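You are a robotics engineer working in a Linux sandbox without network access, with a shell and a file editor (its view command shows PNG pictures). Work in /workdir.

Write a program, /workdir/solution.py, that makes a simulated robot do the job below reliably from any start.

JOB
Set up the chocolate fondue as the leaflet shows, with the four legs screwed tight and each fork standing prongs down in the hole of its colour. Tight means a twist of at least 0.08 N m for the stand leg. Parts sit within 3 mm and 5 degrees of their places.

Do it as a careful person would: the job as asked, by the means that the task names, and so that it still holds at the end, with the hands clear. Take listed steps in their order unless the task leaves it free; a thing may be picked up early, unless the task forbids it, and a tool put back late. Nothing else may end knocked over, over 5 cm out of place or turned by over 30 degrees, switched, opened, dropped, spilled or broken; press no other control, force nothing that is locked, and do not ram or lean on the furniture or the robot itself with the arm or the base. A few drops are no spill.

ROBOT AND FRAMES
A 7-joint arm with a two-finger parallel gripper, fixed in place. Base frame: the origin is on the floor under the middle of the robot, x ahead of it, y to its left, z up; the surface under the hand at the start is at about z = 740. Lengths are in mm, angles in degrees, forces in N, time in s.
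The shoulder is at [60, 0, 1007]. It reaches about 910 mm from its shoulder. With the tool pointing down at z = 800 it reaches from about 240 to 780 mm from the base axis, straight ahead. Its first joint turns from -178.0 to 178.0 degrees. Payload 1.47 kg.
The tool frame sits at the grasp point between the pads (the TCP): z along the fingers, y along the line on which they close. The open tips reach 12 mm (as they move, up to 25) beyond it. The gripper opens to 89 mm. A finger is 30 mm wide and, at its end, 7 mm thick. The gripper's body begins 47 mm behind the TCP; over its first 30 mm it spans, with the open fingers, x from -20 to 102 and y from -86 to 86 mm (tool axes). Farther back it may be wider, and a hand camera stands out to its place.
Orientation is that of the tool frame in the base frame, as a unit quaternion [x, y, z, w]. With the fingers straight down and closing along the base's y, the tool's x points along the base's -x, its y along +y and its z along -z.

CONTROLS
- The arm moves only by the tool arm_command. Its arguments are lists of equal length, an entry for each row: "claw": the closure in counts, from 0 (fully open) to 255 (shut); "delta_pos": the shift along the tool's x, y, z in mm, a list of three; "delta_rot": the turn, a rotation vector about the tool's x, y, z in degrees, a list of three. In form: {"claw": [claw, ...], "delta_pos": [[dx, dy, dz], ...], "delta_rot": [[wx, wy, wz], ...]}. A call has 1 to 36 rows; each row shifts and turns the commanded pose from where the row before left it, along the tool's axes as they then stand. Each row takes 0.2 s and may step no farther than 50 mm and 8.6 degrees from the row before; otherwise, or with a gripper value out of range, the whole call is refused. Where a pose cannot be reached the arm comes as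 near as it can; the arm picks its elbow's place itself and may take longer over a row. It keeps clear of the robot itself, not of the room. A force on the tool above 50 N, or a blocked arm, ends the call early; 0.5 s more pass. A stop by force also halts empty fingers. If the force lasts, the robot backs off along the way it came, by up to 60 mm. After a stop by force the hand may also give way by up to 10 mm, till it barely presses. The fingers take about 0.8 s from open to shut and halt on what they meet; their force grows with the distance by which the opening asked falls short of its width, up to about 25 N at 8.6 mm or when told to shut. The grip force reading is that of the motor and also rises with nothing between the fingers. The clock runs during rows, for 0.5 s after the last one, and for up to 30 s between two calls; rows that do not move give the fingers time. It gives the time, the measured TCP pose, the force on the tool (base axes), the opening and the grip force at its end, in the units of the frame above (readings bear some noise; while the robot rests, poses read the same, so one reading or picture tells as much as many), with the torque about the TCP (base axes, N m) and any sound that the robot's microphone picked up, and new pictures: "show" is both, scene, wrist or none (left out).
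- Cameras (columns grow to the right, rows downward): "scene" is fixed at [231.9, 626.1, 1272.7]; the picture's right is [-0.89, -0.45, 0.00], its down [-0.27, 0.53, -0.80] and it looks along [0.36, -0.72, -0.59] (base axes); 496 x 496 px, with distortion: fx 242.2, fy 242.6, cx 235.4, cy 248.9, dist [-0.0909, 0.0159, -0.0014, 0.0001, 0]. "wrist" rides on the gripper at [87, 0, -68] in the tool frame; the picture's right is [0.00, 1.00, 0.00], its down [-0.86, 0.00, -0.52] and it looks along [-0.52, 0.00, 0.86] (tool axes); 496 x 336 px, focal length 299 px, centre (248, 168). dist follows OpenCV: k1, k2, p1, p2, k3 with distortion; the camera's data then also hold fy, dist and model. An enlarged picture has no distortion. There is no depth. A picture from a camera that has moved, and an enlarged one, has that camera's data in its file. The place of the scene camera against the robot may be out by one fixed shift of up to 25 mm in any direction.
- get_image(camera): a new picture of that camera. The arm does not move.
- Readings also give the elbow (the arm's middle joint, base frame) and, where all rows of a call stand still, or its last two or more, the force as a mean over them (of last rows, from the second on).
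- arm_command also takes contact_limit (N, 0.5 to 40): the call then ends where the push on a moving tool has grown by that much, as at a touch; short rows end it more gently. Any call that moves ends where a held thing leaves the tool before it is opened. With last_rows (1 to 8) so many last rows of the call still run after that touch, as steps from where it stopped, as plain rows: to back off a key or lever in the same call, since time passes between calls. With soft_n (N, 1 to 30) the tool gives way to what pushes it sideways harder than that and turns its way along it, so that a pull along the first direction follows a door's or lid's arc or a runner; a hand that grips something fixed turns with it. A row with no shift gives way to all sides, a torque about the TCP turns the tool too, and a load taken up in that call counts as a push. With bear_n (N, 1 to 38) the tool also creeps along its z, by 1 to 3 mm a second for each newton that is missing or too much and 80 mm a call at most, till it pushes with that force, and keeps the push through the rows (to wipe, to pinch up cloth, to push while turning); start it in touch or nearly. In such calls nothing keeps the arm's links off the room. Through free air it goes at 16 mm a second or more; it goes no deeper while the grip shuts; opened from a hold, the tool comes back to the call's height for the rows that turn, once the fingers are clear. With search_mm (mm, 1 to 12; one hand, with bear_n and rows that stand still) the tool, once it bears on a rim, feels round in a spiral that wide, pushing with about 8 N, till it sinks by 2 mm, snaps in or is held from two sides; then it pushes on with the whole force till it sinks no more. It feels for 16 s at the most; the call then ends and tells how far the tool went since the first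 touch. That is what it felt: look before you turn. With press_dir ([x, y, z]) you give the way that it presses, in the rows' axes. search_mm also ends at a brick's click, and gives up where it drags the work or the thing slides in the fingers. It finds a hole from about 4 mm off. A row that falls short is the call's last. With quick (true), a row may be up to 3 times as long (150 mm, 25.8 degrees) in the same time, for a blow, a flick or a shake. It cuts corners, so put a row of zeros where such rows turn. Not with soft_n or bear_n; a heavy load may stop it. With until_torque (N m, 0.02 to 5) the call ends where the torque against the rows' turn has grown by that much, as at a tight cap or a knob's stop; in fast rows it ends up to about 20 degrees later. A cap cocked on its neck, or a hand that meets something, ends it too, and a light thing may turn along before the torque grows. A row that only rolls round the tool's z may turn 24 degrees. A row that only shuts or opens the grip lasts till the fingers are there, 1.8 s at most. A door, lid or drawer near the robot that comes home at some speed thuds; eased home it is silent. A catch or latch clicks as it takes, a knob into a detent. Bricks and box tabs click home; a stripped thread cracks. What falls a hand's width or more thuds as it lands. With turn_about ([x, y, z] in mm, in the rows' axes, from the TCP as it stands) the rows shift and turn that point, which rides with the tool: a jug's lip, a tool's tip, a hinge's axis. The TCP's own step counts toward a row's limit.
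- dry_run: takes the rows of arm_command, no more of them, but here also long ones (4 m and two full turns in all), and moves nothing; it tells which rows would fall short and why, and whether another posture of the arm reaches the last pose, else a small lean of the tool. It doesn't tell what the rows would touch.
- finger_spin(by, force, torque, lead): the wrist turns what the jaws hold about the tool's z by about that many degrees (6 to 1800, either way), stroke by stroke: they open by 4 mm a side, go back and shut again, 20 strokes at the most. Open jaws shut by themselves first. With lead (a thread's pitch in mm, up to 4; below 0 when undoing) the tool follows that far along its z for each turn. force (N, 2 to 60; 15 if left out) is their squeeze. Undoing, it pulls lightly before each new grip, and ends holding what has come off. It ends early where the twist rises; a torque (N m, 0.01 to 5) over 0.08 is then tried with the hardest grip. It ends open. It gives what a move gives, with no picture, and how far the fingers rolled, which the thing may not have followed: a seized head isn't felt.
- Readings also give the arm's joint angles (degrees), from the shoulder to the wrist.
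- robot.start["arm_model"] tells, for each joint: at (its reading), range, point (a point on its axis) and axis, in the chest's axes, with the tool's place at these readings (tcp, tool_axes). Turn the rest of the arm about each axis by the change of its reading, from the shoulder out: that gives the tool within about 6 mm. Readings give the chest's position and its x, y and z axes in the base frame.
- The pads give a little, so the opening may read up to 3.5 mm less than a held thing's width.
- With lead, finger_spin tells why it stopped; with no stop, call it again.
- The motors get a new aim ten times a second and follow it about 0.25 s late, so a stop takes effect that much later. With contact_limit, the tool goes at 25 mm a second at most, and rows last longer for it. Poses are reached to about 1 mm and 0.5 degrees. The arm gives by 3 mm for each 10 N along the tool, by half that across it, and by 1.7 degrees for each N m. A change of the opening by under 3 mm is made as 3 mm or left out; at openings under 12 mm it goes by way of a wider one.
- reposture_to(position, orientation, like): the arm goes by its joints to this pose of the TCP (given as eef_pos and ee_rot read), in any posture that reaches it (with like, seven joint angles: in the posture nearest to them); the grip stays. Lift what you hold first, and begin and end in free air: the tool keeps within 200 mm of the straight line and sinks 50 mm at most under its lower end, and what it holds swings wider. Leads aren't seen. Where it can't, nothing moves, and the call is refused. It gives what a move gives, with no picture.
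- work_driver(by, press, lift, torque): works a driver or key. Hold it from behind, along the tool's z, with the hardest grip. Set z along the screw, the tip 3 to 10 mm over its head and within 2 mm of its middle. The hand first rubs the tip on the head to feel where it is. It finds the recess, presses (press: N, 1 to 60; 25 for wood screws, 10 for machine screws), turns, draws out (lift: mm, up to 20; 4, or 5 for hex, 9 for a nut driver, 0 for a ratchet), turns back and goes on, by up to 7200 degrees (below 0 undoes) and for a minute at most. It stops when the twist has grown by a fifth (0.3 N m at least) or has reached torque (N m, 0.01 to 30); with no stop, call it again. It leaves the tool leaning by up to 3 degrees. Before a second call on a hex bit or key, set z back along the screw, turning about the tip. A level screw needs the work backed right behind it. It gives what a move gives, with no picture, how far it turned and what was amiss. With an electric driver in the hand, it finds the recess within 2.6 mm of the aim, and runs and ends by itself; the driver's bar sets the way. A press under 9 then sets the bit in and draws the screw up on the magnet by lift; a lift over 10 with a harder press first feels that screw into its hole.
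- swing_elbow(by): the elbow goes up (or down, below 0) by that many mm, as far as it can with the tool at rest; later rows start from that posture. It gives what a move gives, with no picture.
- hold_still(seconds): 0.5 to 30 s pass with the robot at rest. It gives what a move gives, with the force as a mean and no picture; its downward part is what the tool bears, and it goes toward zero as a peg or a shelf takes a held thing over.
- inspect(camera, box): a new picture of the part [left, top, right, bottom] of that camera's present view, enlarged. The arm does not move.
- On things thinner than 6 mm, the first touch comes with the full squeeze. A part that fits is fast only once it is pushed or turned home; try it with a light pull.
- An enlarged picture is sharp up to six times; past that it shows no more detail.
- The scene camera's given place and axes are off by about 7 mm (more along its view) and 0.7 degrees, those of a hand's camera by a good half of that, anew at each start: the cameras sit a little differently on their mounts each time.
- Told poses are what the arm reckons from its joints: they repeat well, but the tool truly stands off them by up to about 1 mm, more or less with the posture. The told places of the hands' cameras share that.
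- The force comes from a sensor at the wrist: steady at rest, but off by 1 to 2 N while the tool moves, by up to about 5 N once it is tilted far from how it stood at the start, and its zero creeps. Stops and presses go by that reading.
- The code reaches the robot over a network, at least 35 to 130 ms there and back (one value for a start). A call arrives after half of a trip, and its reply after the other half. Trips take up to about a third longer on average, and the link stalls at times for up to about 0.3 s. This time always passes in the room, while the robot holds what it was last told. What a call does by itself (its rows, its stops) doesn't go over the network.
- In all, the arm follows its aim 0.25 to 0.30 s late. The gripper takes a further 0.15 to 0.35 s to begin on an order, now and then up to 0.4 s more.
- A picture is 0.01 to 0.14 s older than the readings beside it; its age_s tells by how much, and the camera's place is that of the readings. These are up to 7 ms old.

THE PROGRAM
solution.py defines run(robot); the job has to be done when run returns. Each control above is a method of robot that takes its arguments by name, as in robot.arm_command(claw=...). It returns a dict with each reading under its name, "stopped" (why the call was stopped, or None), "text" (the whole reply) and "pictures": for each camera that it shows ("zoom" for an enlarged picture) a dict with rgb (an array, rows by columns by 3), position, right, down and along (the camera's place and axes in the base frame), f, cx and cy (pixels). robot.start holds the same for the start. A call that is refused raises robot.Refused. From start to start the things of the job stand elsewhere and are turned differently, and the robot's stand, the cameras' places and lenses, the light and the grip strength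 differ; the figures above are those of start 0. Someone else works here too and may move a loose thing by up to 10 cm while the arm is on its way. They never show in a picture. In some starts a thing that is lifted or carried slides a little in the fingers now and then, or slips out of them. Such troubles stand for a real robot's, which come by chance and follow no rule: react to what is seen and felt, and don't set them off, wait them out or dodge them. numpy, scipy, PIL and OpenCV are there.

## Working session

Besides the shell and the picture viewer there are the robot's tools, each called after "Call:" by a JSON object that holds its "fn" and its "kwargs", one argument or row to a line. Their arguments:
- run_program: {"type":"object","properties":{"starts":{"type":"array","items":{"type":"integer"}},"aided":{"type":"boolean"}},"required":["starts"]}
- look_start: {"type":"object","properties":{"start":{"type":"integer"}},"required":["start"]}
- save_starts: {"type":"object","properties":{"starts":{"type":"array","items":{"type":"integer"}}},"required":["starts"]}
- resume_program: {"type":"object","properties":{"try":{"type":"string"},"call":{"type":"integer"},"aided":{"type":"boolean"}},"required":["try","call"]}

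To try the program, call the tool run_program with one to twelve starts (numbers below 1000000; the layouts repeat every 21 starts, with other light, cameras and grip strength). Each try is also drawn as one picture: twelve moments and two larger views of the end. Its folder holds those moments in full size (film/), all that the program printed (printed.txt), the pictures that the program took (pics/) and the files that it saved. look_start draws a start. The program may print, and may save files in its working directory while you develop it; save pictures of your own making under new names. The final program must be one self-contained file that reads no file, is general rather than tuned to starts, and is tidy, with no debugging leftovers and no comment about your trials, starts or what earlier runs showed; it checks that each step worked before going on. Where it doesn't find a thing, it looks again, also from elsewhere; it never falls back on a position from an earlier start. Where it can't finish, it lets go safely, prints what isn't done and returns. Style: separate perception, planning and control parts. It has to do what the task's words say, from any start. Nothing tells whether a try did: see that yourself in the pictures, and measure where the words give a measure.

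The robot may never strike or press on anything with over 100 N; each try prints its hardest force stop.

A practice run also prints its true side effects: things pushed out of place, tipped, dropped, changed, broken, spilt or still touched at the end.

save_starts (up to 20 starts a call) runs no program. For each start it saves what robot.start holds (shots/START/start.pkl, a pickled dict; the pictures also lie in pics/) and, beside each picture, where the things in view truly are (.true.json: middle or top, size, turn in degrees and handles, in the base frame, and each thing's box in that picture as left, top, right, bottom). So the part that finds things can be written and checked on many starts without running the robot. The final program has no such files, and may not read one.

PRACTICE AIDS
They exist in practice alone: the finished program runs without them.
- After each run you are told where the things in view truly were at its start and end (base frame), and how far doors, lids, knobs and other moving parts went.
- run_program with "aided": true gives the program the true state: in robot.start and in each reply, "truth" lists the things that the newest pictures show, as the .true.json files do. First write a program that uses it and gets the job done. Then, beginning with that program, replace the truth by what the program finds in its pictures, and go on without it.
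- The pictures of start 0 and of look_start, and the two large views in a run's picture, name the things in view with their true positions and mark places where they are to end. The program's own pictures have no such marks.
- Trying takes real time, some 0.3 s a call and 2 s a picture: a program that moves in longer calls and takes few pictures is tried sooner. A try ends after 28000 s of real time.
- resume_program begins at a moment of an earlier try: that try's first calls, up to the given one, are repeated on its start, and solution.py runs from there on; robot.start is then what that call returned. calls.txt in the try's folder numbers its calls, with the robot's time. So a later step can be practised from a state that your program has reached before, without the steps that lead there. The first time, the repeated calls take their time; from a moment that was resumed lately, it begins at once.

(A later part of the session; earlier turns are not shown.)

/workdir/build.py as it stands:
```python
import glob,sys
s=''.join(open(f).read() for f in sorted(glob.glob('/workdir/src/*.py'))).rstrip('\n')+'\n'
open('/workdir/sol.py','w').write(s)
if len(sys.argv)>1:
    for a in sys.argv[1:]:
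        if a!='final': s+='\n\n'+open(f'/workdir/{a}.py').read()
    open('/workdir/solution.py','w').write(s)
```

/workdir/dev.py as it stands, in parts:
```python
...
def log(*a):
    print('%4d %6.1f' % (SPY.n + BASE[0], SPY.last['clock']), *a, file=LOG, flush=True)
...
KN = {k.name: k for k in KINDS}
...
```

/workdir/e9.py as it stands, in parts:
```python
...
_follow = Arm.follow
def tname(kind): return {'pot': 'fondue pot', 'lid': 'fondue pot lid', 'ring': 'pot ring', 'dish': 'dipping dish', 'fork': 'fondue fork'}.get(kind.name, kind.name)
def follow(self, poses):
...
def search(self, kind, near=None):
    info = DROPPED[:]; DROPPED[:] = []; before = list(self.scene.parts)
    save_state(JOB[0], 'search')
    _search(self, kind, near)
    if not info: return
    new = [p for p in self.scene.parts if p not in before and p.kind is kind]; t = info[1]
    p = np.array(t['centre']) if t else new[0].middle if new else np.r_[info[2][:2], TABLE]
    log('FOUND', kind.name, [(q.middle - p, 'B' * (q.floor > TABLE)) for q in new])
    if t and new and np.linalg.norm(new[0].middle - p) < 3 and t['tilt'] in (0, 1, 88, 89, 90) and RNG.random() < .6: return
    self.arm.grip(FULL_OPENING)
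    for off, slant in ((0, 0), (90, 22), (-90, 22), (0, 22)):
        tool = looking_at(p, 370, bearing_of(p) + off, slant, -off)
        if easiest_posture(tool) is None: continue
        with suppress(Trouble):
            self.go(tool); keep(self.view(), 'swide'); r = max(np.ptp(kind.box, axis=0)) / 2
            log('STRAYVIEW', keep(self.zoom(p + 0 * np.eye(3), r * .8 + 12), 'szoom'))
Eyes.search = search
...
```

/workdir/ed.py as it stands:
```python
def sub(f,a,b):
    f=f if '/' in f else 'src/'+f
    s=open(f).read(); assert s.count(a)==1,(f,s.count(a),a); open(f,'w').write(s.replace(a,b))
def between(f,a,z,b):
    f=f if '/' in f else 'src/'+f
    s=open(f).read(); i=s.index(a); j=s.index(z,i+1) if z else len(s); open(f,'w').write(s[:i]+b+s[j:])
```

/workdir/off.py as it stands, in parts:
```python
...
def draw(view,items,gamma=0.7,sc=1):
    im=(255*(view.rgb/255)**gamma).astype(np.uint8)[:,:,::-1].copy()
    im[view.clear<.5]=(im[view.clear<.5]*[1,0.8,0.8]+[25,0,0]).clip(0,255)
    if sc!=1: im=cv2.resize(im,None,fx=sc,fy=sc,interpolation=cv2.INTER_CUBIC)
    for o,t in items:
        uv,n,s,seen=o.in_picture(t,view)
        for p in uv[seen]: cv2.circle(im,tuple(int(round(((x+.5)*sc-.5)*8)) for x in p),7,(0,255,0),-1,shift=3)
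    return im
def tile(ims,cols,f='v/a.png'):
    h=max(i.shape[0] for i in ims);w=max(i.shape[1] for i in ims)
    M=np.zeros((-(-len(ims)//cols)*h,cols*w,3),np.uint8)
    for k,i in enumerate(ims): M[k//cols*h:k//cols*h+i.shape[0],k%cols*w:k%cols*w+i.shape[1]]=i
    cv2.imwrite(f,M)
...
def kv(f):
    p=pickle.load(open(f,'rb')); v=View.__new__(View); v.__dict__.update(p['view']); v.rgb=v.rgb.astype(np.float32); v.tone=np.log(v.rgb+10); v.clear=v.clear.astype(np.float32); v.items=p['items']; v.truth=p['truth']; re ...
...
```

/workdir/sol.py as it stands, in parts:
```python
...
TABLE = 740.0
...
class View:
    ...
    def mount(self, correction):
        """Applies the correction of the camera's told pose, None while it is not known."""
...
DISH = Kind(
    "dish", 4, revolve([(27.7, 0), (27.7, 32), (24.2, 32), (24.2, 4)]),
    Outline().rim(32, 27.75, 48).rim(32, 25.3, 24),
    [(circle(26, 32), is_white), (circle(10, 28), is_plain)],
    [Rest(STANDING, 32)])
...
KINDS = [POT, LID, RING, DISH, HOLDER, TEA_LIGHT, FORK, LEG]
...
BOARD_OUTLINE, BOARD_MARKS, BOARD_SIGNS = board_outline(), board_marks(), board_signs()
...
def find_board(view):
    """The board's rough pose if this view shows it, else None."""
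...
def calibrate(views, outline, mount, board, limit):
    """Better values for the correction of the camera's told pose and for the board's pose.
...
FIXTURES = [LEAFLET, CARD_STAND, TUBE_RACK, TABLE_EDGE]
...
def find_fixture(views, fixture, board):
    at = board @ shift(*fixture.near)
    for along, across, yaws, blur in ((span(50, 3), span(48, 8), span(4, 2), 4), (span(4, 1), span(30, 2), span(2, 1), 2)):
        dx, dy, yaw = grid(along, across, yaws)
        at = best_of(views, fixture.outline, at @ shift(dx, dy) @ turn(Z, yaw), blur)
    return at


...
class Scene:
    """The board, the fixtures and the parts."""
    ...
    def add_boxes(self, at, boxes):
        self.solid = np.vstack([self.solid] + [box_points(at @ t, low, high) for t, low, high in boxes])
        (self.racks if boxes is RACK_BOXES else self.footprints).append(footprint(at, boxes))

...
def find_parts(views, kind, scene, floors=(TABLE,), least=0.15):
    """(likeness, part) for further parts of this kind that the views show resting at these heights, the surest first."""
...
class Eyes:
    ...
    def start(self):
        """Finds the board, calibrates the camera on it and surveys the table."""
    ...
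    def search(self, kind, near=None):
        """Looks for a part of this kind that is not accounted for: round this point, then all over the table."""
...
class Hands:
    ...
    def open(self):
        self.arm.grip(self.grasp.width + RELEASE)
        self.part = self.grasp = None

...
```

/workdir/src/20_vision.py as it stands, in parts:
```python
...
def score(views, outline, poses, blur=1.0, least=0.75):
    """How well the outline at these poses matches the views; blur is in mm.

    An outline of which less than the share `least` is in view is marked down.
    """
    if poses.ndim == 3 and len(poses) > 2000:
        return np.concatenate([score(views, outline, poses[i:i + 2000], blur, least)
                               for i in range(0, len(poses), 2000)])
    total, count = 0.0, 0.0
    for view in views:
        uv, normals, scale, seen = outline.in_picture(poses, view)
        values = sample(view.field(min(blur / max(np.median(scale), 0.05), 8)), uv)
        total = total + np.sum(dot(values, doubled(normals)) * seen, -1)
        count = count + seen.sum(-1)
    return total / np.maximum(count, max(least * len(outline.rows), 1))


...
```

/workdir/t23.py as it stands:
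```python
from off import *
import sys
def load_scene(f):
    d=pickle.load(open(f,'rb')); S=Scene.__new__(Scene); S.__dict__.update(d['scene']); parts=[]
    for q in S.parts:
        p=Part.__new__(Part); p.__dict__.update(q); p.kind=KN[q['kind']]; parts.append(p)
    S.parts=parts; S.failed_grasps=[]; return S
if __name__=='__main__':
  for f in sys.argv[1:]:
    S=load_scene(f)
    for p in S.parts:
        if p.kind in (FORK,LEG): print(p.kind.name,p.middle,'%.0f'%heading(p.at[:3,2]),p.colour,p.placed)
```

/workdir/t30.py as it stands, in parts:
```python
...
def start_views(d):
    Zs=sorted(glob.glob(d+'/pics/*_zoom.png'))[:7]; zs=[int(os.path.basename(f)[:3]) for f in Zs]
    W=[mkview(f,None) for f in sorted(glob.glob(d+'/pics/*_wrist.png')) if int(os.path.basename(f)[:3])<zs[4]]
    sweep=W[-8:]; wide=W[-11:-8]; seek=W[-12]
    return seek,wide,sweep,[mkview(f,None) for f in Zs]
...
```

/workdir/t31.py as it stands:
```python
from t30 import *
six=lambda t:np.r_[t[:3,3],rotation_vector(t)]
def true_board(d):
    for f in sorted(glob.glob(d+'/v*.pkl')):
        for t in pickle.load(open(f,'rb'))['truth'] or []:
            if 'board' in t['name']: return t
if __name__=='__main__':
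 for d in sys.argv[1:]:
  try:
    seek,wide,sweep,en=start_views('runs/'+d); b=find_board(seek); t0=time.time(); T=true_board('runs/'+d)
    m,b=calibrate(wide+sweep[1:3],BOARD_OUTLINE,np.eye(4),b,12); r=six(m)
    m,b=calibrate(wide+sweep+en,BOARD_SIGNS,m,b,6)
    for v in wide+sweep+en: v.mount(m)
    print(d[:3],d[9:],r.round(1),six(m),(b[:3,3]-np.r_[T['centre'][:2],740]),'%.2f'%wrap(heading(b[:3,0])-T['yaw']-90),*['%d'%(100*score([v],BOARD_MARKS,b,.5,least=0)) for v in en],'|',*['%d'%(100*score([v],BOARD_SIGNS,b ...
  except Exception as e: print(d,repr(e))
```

```bash
cd /workdir; cat runs/022_start126/printed.txt | tail -5; tail -3 runs/022_start126/calls.txt; tail -3 runs/022_start126/log.txt; ls runs/022_start126; cat > dr.sh <<'E'
#!/bin/bash
for d in "$@"; do echo "== $d"; grep "DROP\|FOUND\|TROUBLE\|CRASH" runs/$d/log.txt | grep -v "TROUBLE forced" | sed "s/  */ /g; s/\[ /[/g; s/'//g; s/array//g; s/| \[.*//; s/\. / /g; s/\.\]/]/g; s/tea light holder/holder/" | awk '{t=$3; $2=""; if(t=="DROP"){sub(/ row [0-9\/]* from \[[^]]*\]/,""); sub(/ w[0-9.]*$/,""); printf "\n%s",$0} else {$1=""; printf " |%s",$0}}' | sed 's/  */ /g; s/DROP //; s/FOUND [a-z ]*/F/g; s/TROUBLE//g; s/, )/)/g' | cut -c1-${W:-230}; echo; done
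E
chmod +x dr.sh; ./dr.sh 022_start{129,132,135,128,131}
```

```text
47 75.8 s arm_command
48 76.9 s hold_still
49 77.0 s inspect
calls.txt
film
film.png
log.txt
pics
printed.txt
solution.py
== 022_start129

87 holder low 40 tilt0 0 (([-25., -1., 8]), tilt, 0, [740.0, 756.0]) | F[(([-0.2, 0.3, -0.2]))]
141 holder low 40 tilt0 0 (([-33 , 2.7, 8 ]), tilt, 0, [740.0, 756.0]) | F[(([-0.3, -0.8, -0.2]))]
200 holder low 40 tilt0 0 (([-26.4, 0.5, 8 ]), tilt, 0, [740.0, 756.0]) | F[(([-0.4, -0.8, -0.2]))]
277 tea light low 45 tilt0 0 (([-32.6, 9.9, 37 ]), tilt, 24, [760.0, 795.0]) | F[]
491 pot low 100 tilt0 0 (([-94.3, 56 , 34 ]), tilt, 23, [707.0, 840.0]) | F[(([-7.9, -3.1, -3 ]))] |  no tea light was found |  the fingers met something on their way to the pot |  the pot is not where it was
838 dish low 70 tilt0 0 (([-30.5, 6.5, 16 ]), tilt, 0, [740.0, 772.0]) | F[(([-0.4, -0.4, 0 ]))]
873 dish low 70 tilt0 0 (([-28.5, 14.7, 38 ]), tilt, 0, [762.0, 794.0]) | F[(([0.5, 0.6, 0 ]), B)]
964 dish low 70 tilt0 0 (([0.3, 0.7, 32 ]), tilt, 0, [756.0, 788.0]) | F[(([1.2, 0.2, 6 ]), B)]
1025 dish low 62 tilt0 0 (([-2.7, 0.5, 36 ]), tilt, 9, [755.0, 796.0]) | F[(([1.2, 0.5, 2 ]), B)] |  the back right dish does not go in
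1198 dish low 70 tilt0 0 (([-24.5, 12.1, 16 ]), tilt, 0, [740.0, 772.0]) | F[(([-0.2, 0.5, 0 ]))]
1233 dish low 70 tilt0 0 (([-28.3, 31.5, 38 ]), tilt, 0, [762.0, 794.0]) | F[(([-0.2, 0.8, 0 ]), B)]
1312 dish low 140 tilt0 0 (([-26.4, -183.4, 32 ]), tilt, 0, [756.0, 788.0]) | F[]

== 022_start132

89 holder low 40 tilt0 0 (([-21.5, -8.6, 8 ]), tilt, 0, [740.0, 756.0]) | F[(([-1.9, -0.8, -0.2]))]
144 holder low 40 tilt0 0 (([-9.8, -1.5, 30 ]), tilt, 13, [755.0, 785.0]) | F[(([0.3, 0.5, -0.2]), B)]
240 tea light low 40 tilt0 0 (([0.8, 1.7, 9 ]), tilt, 0, [740.0, 758.0]) | F[(([-1.7, -1 , 0 ]))]
275 tea light low 43 tilt0 0 (([-13.7, -4.5, 9 ]), tilt, 0, [740.0, 758.0]) | F[(([-1.4, -0.6, 0 ]))]
334 tea light low 44 tilt0 0 (([-37.4, -1.7, 31 ]), tilt, 0, [762.0, 780.0]) | F[(([-0.6, -0.5, 0 ]), B)]
423 dish low 70 tilt0 0 (([5 , 2.6, 32 ]), tilt, 0, [756.0, 788.0]) | F[(([-2.4, -0.1, 6 ]), B)]
478 dish low 62 tilt0 0 (([2.8, 0.5, 32 ]), tilt, 0, [756.0, 788.0]) | F[(([-1.4, -0.5, 6 ]), B)] |  the back left dish does not go in |  the fingers met something on their way to the dish |  the dish was moved
631 dish low 70 tilt0 0 (([-35.9, 6.9, 38 ]), tilt, 0, [762.0, 794.0]) | F[(([-1.7, -0.3, 0 ]), B)]
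718 dish low 70 tilt0 0 (([-60.7, -57.4, 28 ]), tilt, 90, [738.0, 797.0]) | F[]
859 dish low 36 tilt0 0 (([2 , -0.7, 32 ]), tilt, 0, [756.0, 788.0]) | F[(([-0.3, -0.4, 6 ]), B)] |  the front left dish does not go in
1017 dish low 100 tilt0 0 (([-33.2, 52.8, 28 ]), tilt, 38, [732.0, 805.0]) | F[(([-2.1, 0.6, -12 ]))]
1077 dish low 70 tilt0 0 (([25.2, 19 , 46 ]), tilt, 73, [745.0, 826.0]) | F[(([1.5, -1.8, -8 ]), B)] |  the dish is not where it was |  the dish is not where it was
1197 ring low 42 tilt0 0 (([-0.6, -9.2, 7 ]), tilt, 0, [740.0, 754.0]) | F[(([-0.8, -0.6, -0.2]))]
1254 ring low 108 tilt0 0 (([-20.8, 36 , 29 ]), tilt, 0, [762.0, 776.0]) | F[]

== 022_start135

88 holder low 40 tilt0 0 (([1.2, 0.3, 24 ]), tilt, 0, [756.0, 772.0]) | F[(([-0.1, 0.2, 5.8]), B)] |  the holder is not in the grip |  the holder does not go in
203 holder low 54 tilt0 0 (([24.7, 24.1, 30 ]), tilt, 0, [762.0, 778.0]) | F[(([-1.9, -0.2, -0.2]), B)] |  the arm was stopped: stopped in row 5: the held thing left the tool; the commanded pose is now the measured one |  the hold
340 tea light low 43 tilt0 0 (([-5.3, -3 , 9 ]), tilt, 0, [740.0, 758.0]) | F[(([-1.1, -1.2, 0 ]))]
399 tea light low 41 tilt0 0 (([-9.3, -21.5, 9 ]), tilt, 0, [740.0, 758.0]) | F[(([-2.4, -0.5, 0 ]))]
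457 tea light low 45 tilt0 0 (([-10.3, -26.5, 31 ]), tilt, 0, [762.0, 780.0]) | F[(([-1.7, -0.9, 0 ]), B)]
532 dish low 36 tilt0 0 (([3.3, -0.3, 32 ]), tilt, 0, [756.0, 788.0]) | F[(([-3.5, 0.9, 6 ]), B)]
592 dish low 62 tilt0 0 (([3.5, -0.3, 35 ]), tilt, 6, [755.0, 794.0]) | F[(([-3.8, 0.3, 3 ]), B)] |  the back left dish does not go in
765 dish low 70 tilt0 0 (([-14.2, 15.3, 47 ]), tilt, 25, [757.0, 818.0]) | F[(([1.5, -4.7, -9 ]), B)] |  the dish is not in the grip
951 dish low 70 tilt0 0 (([-99 , -13.6, 16 ]), tilt, 0, [740.0, 772.0]) | F[(([-1.8, -2 , 0 ]))]
1036 dish low 70 tilt0 0 (([-13.9, 0.8, 16 ]), tilt, 0, [740.0, 772.0]) | F[(([-1.8, -1.4, 0 ]))]
1074 dish low 70 tilt0 0 (([-58.2, 1.7, 29 ]), tilt, 38, [733.0, 804.0]) | F[(([278.2, -107.5, 9 ]), B), (([-1.4, -2.3, -13 ]))]
1183 dish low 70 tilt0 0 (([-11 , 31.8, 27 ]), tilt, 34, [733.0, 802.0]) | F[(([-3.8, -4.4, -11 ]))] |  the dish is not where it was |  the dish is not where it was |  the dish is not where it was
1316 ring low 81 tilt0 0 (([9.5, -36 , 24 ]), tilt, 6, [747.0, 780.0]) | F[]

== 022_start128

88 lid low 152 tilt0 0 (([-42.3, -14.9, 44 ]), tilt, 9, [753.0, 815.0]) | F[(([3.5, -0.4, -2 ]), B)]
142 lid low 111 tilt0 0 (([-38.5, -12.4, 44 ]), tilt, 9, [754.0, 815.0]) | F[(([3., 0., -2]), B)]
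203 ring low 77 tilt0 0 (([-23., -1., 19]), tilt, 11, [734.0, 785.0]) | F[(([0 , 2.6, -12.2]))] |  the rings sockets dont show
293 pot low 83 tilt0 0 (([-49.8, -35.4, 31 ]), tilt, 0, [740.0, 802.0]) | F[(([-58.9, -2.2, 0 ]))]
351 pot low 67 tilt0 0 (([58.9, 33.6, 31 ]), tilt, 0, [740.0, 802.0]) | F[(([2.7, -1.6, 0 ]))]
404 leg low 100 tilt0 92 | F[(([0., 0., 0]))]
496 leg low 70 tilt0 0 | F[(([0., 0., 0]))]
603 leg low 35 tilt0 46 | F[(([0., 0., 0]))]
779 leg low 41 tilt0 0 | F[(([0., 0., 0]))] |  there is no room to take it |  the leg was moved |  the leg is not where it was
1121 leg low 70 tilt0 93 | F[(([0., 0., 0]))]
1191 leg low 14 tilt0 0
1243 leg low 99 tilt0 0 | F[(([0., 0., 0]))]

== 022_start131

94 lid low 73 tilt0 0 (([-11.6, -23.6, 20 ]), tilt, 0, [740.0, 781.0]) | F[(([-0.5, 0.1, 0 ]))]
130 lid low 134 tilt0 0 (([-15.6, -35.3, 41 ]), tilt, 6, [754.0, 809.0]) | F[]
287 ring low 115 tilt0 0 (([1.5, 1 , 29 ]), tilt, 1, [762.0, 777.0]) | F[]
507 pot low 40 tilt0 0 (([-43 , -22.7, 32 ]), tilt, 19, [711.0, 834.0]) | F[(([0.1, -10 , -1 ]))]
577 pot low 112 tilt0 0 (([-14.1, 41.6, 51 ]), tilt, 23, [723.0, 858.0]) | F[] |  no pot was found |  the back left leg does not go in |  the back left leg does not go in
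985 leg low 70 tilt0 0 | F[(([0., 0., 0]))] |  the back left leg does not go in |  the back left leg does not go in |  the back right leg does not go in
1212 leg low 39 tilt0 0 | F[(([0., 0., 0]), B)]
1277 leg low 54 tilt0 93 | F[(([0., 0., 0]))]
```

```bash
cd /workdir && W=260 ./dr.sh 022_start{134,137,127,130,133,136}; tail -3 runs/022_start126/printed.txt; grep -c . runs/022_start126/log.txt; tail -4 runs/022_start127/log.txt | cut -c1-200;  grep -h "END\|board \[" runs/022_start1{27,30,33,36}/log.txt | grep -v plan | cut -c1-330
```

```text
== 022_start134

92 lid low 101 tilt0 0 (([-10.3, -22.3, 37 ]), tilt, 24, [736.0, 819.0]) | F[(([4.6, 6 , -17 ]))] |  the lid is not where it was |  the ring is not in the grip
227 ring low 81 tilt0 0 (([5.3, -38.6, 31 ]), tilt, 29, [729.0, 812.0]) | F[]
359 pot low 114 tilt0 0 (([3 , 30.2, 58 ]), tilt, 57, [707.0, 890.0]) | F[(([-4.7, -5.3, -5 ]), B)] |  the pot is not where it was
701 leg low 140 tilt0 0 | F[(([0., 0., 0]))]
799 leg low 44 tilt0 0 | F[(([0., 0., 0]), B)] |  the fingers met something on their way to the leg |  the fingers met something on their way to the leg |  the fingers met something on their way to the leg |  the fingers met something on their way to the leg
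999 leg low 99 tilt0 0 | F[(([0., 0., 0]), B)] |  the back right leg does not go in |  the back right leg does not go in
1268 leg low 67 tilt0 0 | F[(([0., 0., 0]))]

== 022_start137

91 lid low 65 tilt0 0 (([-12.9, 8.5, 20 ]), tilt, 0, [740.0, 781.0]) | F[(([-1.7, 0.5, 0 ]))]
129 lid low 68 tilt0 0 (([-16.6, 7.4, 20 ]), tilt, 0, [740.0, 781.0]) | F[(([-1.3, 0.3, 0 ]))]
169 ring low 77 tilt0 0 (([-6.3, 9 , 7 ]), tilt, 0, [740.0, 754.0]) | F[(([-0.8, 0.4, -0.2]))]
220 ring low 115 tilt0 0 (([-6.3, -3.7, 37 ]), tilt, 0, [770.0, 784.0]) | F[(([-0.2, -1.9, -8.2]), B)]
279 pot low 109 tilt0 0 (([88.4, 161.1, 58 ]), tilt, 26, [726.0, 869.0]) | F[] |  no pot was found |  the back left leg does not go in
623 leg low 70 tilt0 0 | F[(([0., 0., 0]), B)]
724 leg low 70 tilt0 0 | F[(([0., 0., 0]))] |  the back left leg does not go in |  the arm was stopped: stopped in row 5: the held thing left the tool; the commanded pose is now the measured one
960 leg low 70 tilt0 0 | F[(([0., 0., 0]), B)]
1034 leg low 67 tilt0 92 | F[(([0., 0., 0]), B)]
1098 leg low 44 tilt0 92 | F[(([0., 0., 0]))] |  the back right leg does not go in |  the back right leg does not go in

== 022_start127

89 fork low 98 tilt0 0 (([1.6, -4.1, 109 ]), tilt, 3, [764.0, 934.0]) | F[] |  no fork was found
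422 pot low 190 tilt0 0 (([-237.8, -95.2, 34 ]), tilt, 26, [702.0, 847.0]) | F[] |  no fork was found
681 fork low 188 tilt0 89 (([-5.7, -7.4, 37 ]), tilt, 107, [746.0, 809.0]) | F[] |  no fork was found |  no fork was found |  no fork was found

== 022_start130

96 fork low 208 tilt0 89 (([-3 , -0.8, 24 ]), tilt, 90, [757.0, 771.0]) | F[(([2.1, 2.1, 0 ]))]
132 fork low 112 tilt0 89 (([-0.7, 2.6, 26 ]), tilt, 98, [746.0, 785.0]) | F[(([1.5, 1.1, -2 ]))] |  the fork is not where it was |  no fork was found
452 fork low 122 tilt0 39 (([188.7, 17.4, 6 ]), tilt, 90, [739.0, 753.0]) | F[(([-196.5, 64.4, -1.7]))] |  no fork was found |  no fork was found |  no fork was found
794 fork low 14 tilt0 87 (([21.6, 0.6, 6 ]), tilt, 90, [740.0, 752.0]) | F[(([1.5, -5.2, 18 ]))] |  the fork is not in the grip |  the fork cant be taken so that it goes in |  the fork cant be taken so that it goes in

== 022_start133

84 fork low 93 tilt0 89 (([-0.4, -1.1, 24 ]), tilt, 90, [757.0, 771.0]) | F[(([0.7, 0.7, 0 ]))]
121 fork low 198 tilt0 84 (([-5.5, 82.7, 24 ]), tilt, 90, [757.0, 771.0]) | F[(([0.5, -76.4, 0 ]))]
217 fork low 196 tilt0 89 (([2.2, 3.6, 28 ]), tilt, 100, [746.0, 790.0]) | F[(([-3.5, 0.3, -4 ]))]
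278 fork low 86 tilt0 89 (([23.4, 3.5, 39 ]), tilt, 108, [745.0, 813.0]) | F[(([92.2, -773.3, -15 ]))] |  no fork was found |  no fork was found
489 fork low 246 tilt0 78 (([-24.4, 13.5, 6 ]), tilt, 90, [738.0, 754.0]) | F[(([-2.9, -3.5, 18 ]))]
545 dish low 40 tilt0 0 (([12.3, -0.9, 16 ]), tilt, 0, [740.0, 772.0]) | F[(([-0.3, 0.1, 0 ]))] |  the fork cant be taken so that it goes in |  the fork cant be taken so that it goes in
758 fork low 89 tilt0 89 (([0.9, 10.8, 24 ]), tilt, 90, [756.0, 772.0]) | F[(([2.1, 0.8, 0 ]))]
809 fork low 143 tilt0 89 (([6.3, 9.5, 27 ]), tilt, 99, [745.0, 789.0]) | F[(([-2.8, -0 , -3 ]))] |  the outer right fork does not go in |  the outer right fork does not go in

== 022_start136

86 fork low 169 tilt0 70 (([-8 , -68.9, 6 ]), tilt, 90, [738.0, 754.0]) | F[(([-0.1, 1.6, -1.7]))]
161 dish low 20 tilt0 0 (([11.4, -18.4, 16 ]), tilt, 0, [740.0, 772.0]) | F[(([-0.5, 0.5, 0 ]))] |  there is no room to take it |  there is no room to take it
292 fork low 208 tilt0 89 (([-1 , -1.6, 24 ]), tilt, 90, [757.0, 771.0]) | F[(([0.1, 3.1, 0 ]))]
348 fork low 124 tilt0 42 (([117.5, -78 , 6 ]), tilt, 90, [740.0, 752.0]) | F[(([-0.9, 2 , -1.7]))] |  no fork was found |  no fork was found
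431 fork low 208 tilt0 89 (([0.1, -2.5, 24 ]), tilt, 90, [757.0, 771.0]) | F[(([-0.4, 2.9, 0 ]))]
471 fork low 197 tilt0 83 (([-28.7, 8 , 24 ]), tilt, 90, [757.0, 771.0]) | F[(([-0.8, 3 , 0 ]))]
569 fork low 300 tilt0 89 (([17.6, 4.1, 39 ]), tilt, 108, [745.0, 813.0]) | F[(([2.8, 6 , -15 ]))] |  the fork cant be taken so that it goes in |  the fork is not where it was |  there is no room to take it
738 fork low 177 tilt0 74 (([0.1, -10 , 28 ]), tilt, 89, [760.0, 776.0]) | F[(([1.9, 3.1, -4 ]))]
796 fork low 116 tilt0 88 (([-64.6, 8.4, 25 ]), tilt, 87, [752.0, 778.0]) | F[] |  no fork was found |  no fork was found

0
1133 2477.9 measure fork NO 0.28 L0.13  [885.3  70.7 764. ] moved [0. 0. 0.] 0.0 v344
1133 2477.9 SEARCHED fork None lacks 2
1133 2477.9 TROUBLE no fork was found | ['fill', 'choose'] [ 846.3   68.6 1022.8] w88.8
1135 2477.9 END {'inner left fork': 'no fork was found', 'inner right fork': 'no fork was found'} 19 cpu 877
  64  134.0 board [536.8 343.5 740.2   0.    0.   44.4] mount [-1.1  2.4  0.1  0.1 -0.1 -0.1] []
1135 2477.9 END {'inner left fork': 'no fork was found', 'inner right fork': 'no fork was found'} 19 cpu 877
  73  163.3 board [499.  398.5 739.9   0.    0.   44.9] mount [ 0.2  1.7 -1.   0.2  0.1  0.2] []
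 954 2201.5 END {'inner left fork': 'no fork was found', 'inner right fork': 'no fork was found', 'middle right fork': "the fork can't be taken so that it goes in"} 19 cpu 804
  61  129.6 board [647.7  90.5 740.    0.    0.    0.5] mount [-3.7  1.5 -3.4 -0.2 -0.3 -0.1] []
 997 2121.1 END {'inner right fork': 'no fork was found', 'middle right fork': "the fork can't be taken so that it goes in", 'outer right fork': 'the outer right fork does not go in'} 18 cpu 677
  64  132.6 board [497.5 400.1 740.    0.    0.   45. ] mount [-0.6 -0.3 -3.4  0.2 -0.3  0.2] []
1087 2042.6 END {'inner left fork': 'there is no room to take it', 'inner right fork': 'no fork was found', 'outer right fork': 'there is no room to take it', 'middle left fork': 'no fork was found'} 18 cpu 604
```

```bash
cd /workdir && dmesg 2>/dev/null | tail -5; cat /sys/fs/cgroup/memory.events 2>/dev/null; sed -n 36,49p runs/022_start126/calls.txt | tr '\n' ';'; sed -n 44,56p runs/022_start128/calls.txt | tr '\n' ';'; cat t35.py | head -30; cat t26.py | head -20
```

```text
36 53.1 s hold_still;37 53.2 s get_image;38 56.1 s arm_command;39 57.1 s hold_still;40 57.2 s get_image;41 65.9 s arm_command;42 67.0 s hold_still;43 67.0 s inspect;44 70.9 s arm_command;45 71.9 s hold_still;46 72.0 s inspect;47 75.8 s arm_command;48 76.9 s hold_still;49 77.0 s inspect;44 73.4 s arm_command;45 74.5 s hold_still;46 74.6 s inspect;47 78.4 s arm_command;48 79.5 s hold_still;49 79.6 s inspect;50 113.8 s arm_command;51 114.9 s hold_still;52 114.9 s inspect;53 117.3 s arm_command;54 118.4 s hold_still;55 118.5 s inspect;56 120.7 s arm_command;# replay survey with covering
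from t31 import *
for d in sys.argv[1:]:
    V,S0=run_views('runs/'+d); B=S0.board; S=Scene(B); t0=time.time(); line=''
    for f in FIXTURES: S.add_boxes(find_fixture(V,f,B),f.boxes)
    for k in KINDS:
        for v in V:
            for p in S.parts: v.cover(p.points)
        r=find_parts(V,k,S)[:k.count+3]; line+=' %s:'%k.name[-3:]+','.join('%d%s'%(100*s,'' if any(q.kind is k and np.linalg.norm(q.middle-p.middle)<12 for q in S0.parts) else '?') for s,p in r)
        for s,p in r:
            if any(q.kind is k and np.linalg.norm(q.middle-p.middle)<12 for q in S0.parts): S.add(p)
            elif k is LEG: line+=str(p.middle.round())
    print(d,line,'%ds'%(time.time()-t0),flush=True)
# replay the survey of a run from its pictures
from t23 import *
import json
from PIL import Image
def pic(f):
    j=json.load(open(f[:-3]+'json')); j['rgb']=np.array(Image.open(f)); return j
def run_views(d):
    st=sorted(glob.glob(d+'/s*.state'),key=lambda f:int(os.path.basename(f)[1:-6]))[0]; m=pickle.load(open(st,'rb'))['mount']; S=load_scene(st)
    P=sorted(glob.glob(d+'/pics/*_wrist.png')); zs=[int(os.path.basename(f)[:3]) for f in sorted(glob.glob(d+'/pics/*_zoom.png'))]
    P=[f for f in P if zs[3]<int(os.path.basename(f)[:3])<zs[4]]; V=[]
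    for f in P:
        v=View(pic(f),m,np.eye(4),88.9); v.tool=v.camera@inverse(CAMERA_IN_TOOL); v.mount(m); V.append(v)
    return V,S
if __name__=='__main__':
  for d in sys.argv[1:]:
    V,S0=run_views('runs/'+d); B=S0.board; S=Scene(B); t0=time.time()
    for f in FIXTURES: S.add_boxes(find_fixture(V,f,B),f.boxes)
    line=''
    for k in [KN[n] for n in os.environ["K"].split(",")] if "K" in os.environ else KINDS:
        r=find_parts(V,k,S)[:k.count+3]; line+=' %s:'%k.name[-3:]+','.join('%d%s'%(100*s,'t'*int(k is FORK and p.middle[2]<755)+'u'*int(k is LEG and upright(p.at))) for s,p in r)
```

```bash
cd /workdir && cat t31.py | head -40; /usr/bin/time -v python3 t31.py 022_start128 2>&1 | grep -i "maxim\|elapsed\|022"; python3 - <<'E'
import resource
from sol import *
print('import',resource.getrusage(0).ru_maxrss/1e3)
E
```

```text
from t30 import *
six=lambda t:np.r_[t[:3,3],rotation_vector(t)]
def true_board(d):
    for f in sorted(glob.glob(d+'/v*.pkl')):
        for t in pickle.load(open(f,'rb'))['truth'] or []:
            if 'board' in t['name']: return t
if __name__=='__main__':
 for d in sys.argv[1:]:
  try:
    seek,wide,sweep,en=start_views('runs/'+d); b=find_board(seek); t0=time.time(); T=true_board('runs/'+d)
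    m,b=calibrate(wide+sweep[1:3],BOARD_OUTLINE,np.eye(4),b,12); r=six(m)
    m,b=calibrate(wide+sweep+en,BOARD_SIGNS,m,b,6)
    for v in wide+sweep+en: v.mount(m)
    print(d[:3],d[9:],r.round(1),six(m),(b[:3,3]-np.r_[T['centre'][:2],740]),'%.2f'%wrap(heading(b[:3,0])-T['yaw']-90),*['%d'%(100*score([v],BOARD_MARKS,b,.5,least=0)) for v in en],'|',*['%d'%(100*score([v],BOARD_SIGNS,b,1,least=0)) for v in wide],T['yaw'],'%ds'%(time.time()-t0),flush=True)
  except Exception as e: print(d,repr(e))
import 93.628
```

```bash
cd /workdir && cat > t40.py <<'E'
from t31 import *
import resource,tracemalloc
d='runs/022_start128'
def pk(n):
    print(n,'peak %d MB'%(tracemalloc.get_traced_memory()[1]/1e6),'now %d'%(tracemalloc.get_traced_memory()[0]/1e6),'rss',resource.getrusage(0).ru_maxrss//1000,'t %.1f'%time.process_time()); tracemalloc.reset_peak()
tracemalloc.start()
seek,wide,sweep,en=start_views(d); pk('load'); b=find_board(seek); pk('board')
m,b=calibrate(wide+sweep[1:3],BOARD_OUTLINE,np.eye(4),b,12); pk('cal1')
S=Scene(b)
for f in FIXTURES: S.add_boxes(find_fixture(sweep,f,b),f.boxes)
pk('fix')
m,b=calibrate(wide+sweep+en,BOARD_SIGNS,m,b,6); pk('cal2')
for v in sweep: v.mount(m)
for k in KINDS: find_parts(sweep,k,S); pk(k.name)
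E
python3 t40.py
```

```text
load peak 95 MB now 89 rss 199 t 0.8
board peak 137 MB now 90 rss 248 t 2.1
cal1 peak 264 MB now 104 rss 388 t 4.8
fix peak 158 MB now 127 rss 388 t 6.6
cal2 peak 440 MB now 153 rss 578 t 17.0
pot peak 175 MB now 153 rss 578 t 18.0
lid peak 182 MB now 153 rss 578 t 18.5
ring peak 181 MB now 153 rss 578 t 19.4
dish peak 179 MB now 153 rss 578 t 20.6
tea light holder peak 181 MB now 153 rss 578 t 21.1
tea light peak 181 MB now 153 rss 578 t 22.0
fork peak 186 MB now 153 rss 578 t 47.7
leg peak 185 MB now 153 rss 578 t 64.3
```

```bash
cd /workdir && python3 - <<'E'
from ed import *
sub('20_vision.py','''    if poses.ndim == 3 and len(poses) > 2000:
        return np.concatenate([score(views, outline, poses[i:i + 2000], blur, least)
                               for i in range(0, len(poses), 2000)])
''','''    batch = 30000 // len(outline.rows)
    if poses.ndim == 3 and len(poses) > batch:
        return np.concatenate([score(views, outline, poses[i:i + batch], blur, least)
                               for i in range(0, len(poses), batch)])
''')
E
python3 build.py dev e9; python3 t40.py | sed -n '3p;5p;13p'
cat > cases.py <<'E'
from t23 import *
import re
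TN={'pot': 'fondue pot', 'lid': 'fondue pot lid', 'ring': 'pot ring', 'dish': 'dipping dish', 'fork': 'fondue fork'}
def cases(pat='runs/022_*'):
    out=[]
    for d in sorted(glob.glob(pat)):
        cur=None; st=None
        for l in open(d+'/log.txt'):
            w=l.split()
            if len(w)<3: continue
            if w[2]=='DROP':
                cur=dict(d=d,call=int(w[0]),kind=KN[l.split('DROP ')[1].split(' row')[0]],zoom=[],wide=[],above=[],state=None,found=None); out.append(cur)
                m=re.search(r"from \[([^\]]*)\].*array\(\[([^\]]*)\]\), 'tilt', (\d+)",l); f=np.array(re.search(r"from \[([^\]]*)\]",l).group(1).split(),float); cur['from']=f
                cur['true']=None if not m else np.array(m.group(2).split(','),float)+[f[0],f[1],TABLE]; cur['tilt']=int(m.group(3)) if m else None
            elif cur is None: continue
            elif w[2]=='STATE' and w[3]=='search' and cur['state'] is None: cur['state']='%s/s%s.state'%(d,w[0])
            elif w[2]=='above' and cur['found'] is None: cur['above'].append('%s/%s_above.pkl'%(d,w[-1]))
            elif w[2]=='FOUND': cur['found']=l
            elif w[2]=='STRAYVIEW': n=int(w[3][1:]); cur['zoom'].append('%s/v%03d_szoom.pkl'%(d,n)); cur['wide'].append('%s/v%03d_swide.pkl'%(d,n-1))
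    for c in out: c['id']='%s:%d'%(c['d'][-3:],c['call'])
    return [c for c in out if c['zoom']]
if __name__=='__main__':
    C=[c for c in cases() if c['kind'].name in sys.argv[1].split(',') and (c['tilt'] is None or c['tilt'] not in (0,90) or c['kind'] is DISH and c['tilt']==90 or len(sys.argv)>2)]; ims=[]
    for c in C:
        im=cv2.resize(draw(kv(c['zoom'][0]),[]),None,fx=.6,fy=.6,interpolation=cv2.INTER_AREA); cv2.putText(im,'%s t%s'%(c['id'],c['tilt']),(2,12),0,.45,(0,255,255)); ims.append(im)
    tile(ims,5); print(len(ims))
E
python3 cases.py "dish,pot,lid,ring,tea light,tea light holder"
```

```text
cal1 peak 116 MB now 104 rss 223 t 4.2
cal2 peak 172 MB now 160 rss 278 t 15.6
leg peak 191 MB now 160 rss 301 t 65.8
24
```

View /workdir/v/a.png

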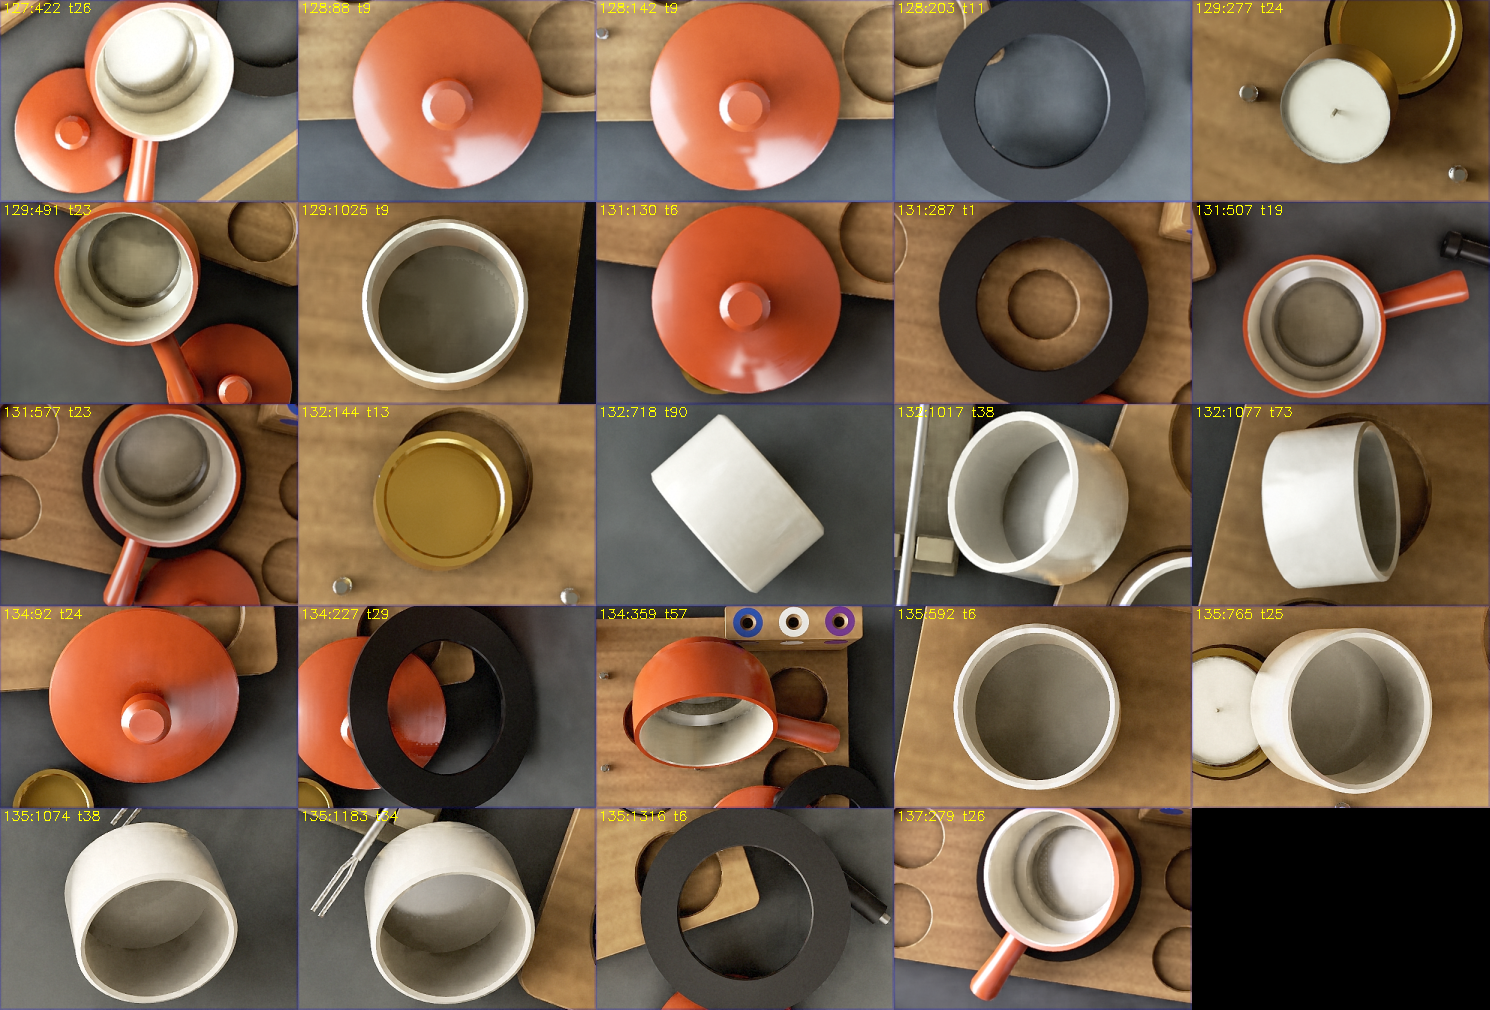

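```bash
cd /workdir && ls && wc -l src/*.py
```

```text
build.py
cal.pkl
cal0.py
cal007.npy
cal7.pkl
cases.py
dev.py
dimfit.py
dr.sh
e1.py
e2.py
e3.py
e4.py
e5.py
e6.py
e7.py
e8.py
e9.py
ed.py
f0.bak
found0.pkl
found1.pkl
found10.pkl
gv.py
kin.py
kin0.py
ksim.py
lay.py
lg.sh
lib0.py
meas.py
mont.py
mos.py
off.py
par.sh
pics
runs
sheet.py
shots
sol.py
solution.py
src
start0
sv.py
t1.py
t10.py
t11.py
t12.py
t13.py
t14.py
t15.py
t16.py
t17.py
t18.py
t19.py
t2.py
t20.py
t21.py
t22.py
t23.py
t24.py
t25.py
t26.py
t27.py
t28.py
t29.py
t3.py
t30.py
t31.py
t32.py
t33.py
t34.py
t35.py
t36.py
t37.py
t38.py
t39.py
t4.py
t40.py
t5.py
t6.py
t7.py
t8.py
t9.py
tr.sh
v
   138 src/00_base.py
    57 src/10_dims.py
   299 src/20_vision.py
   346 src/22_parts.py
   283 src/25_board.py
   101 src/30_kin.py
   171 src/35_plan.py
   245 src/37_grasp.py
   121 src/38_seats.py
   128 src/40_arm.py
   203 src/45_eyes.py
   159 src/50_hands.py
   133 src/60_job.py
  2384 total
```

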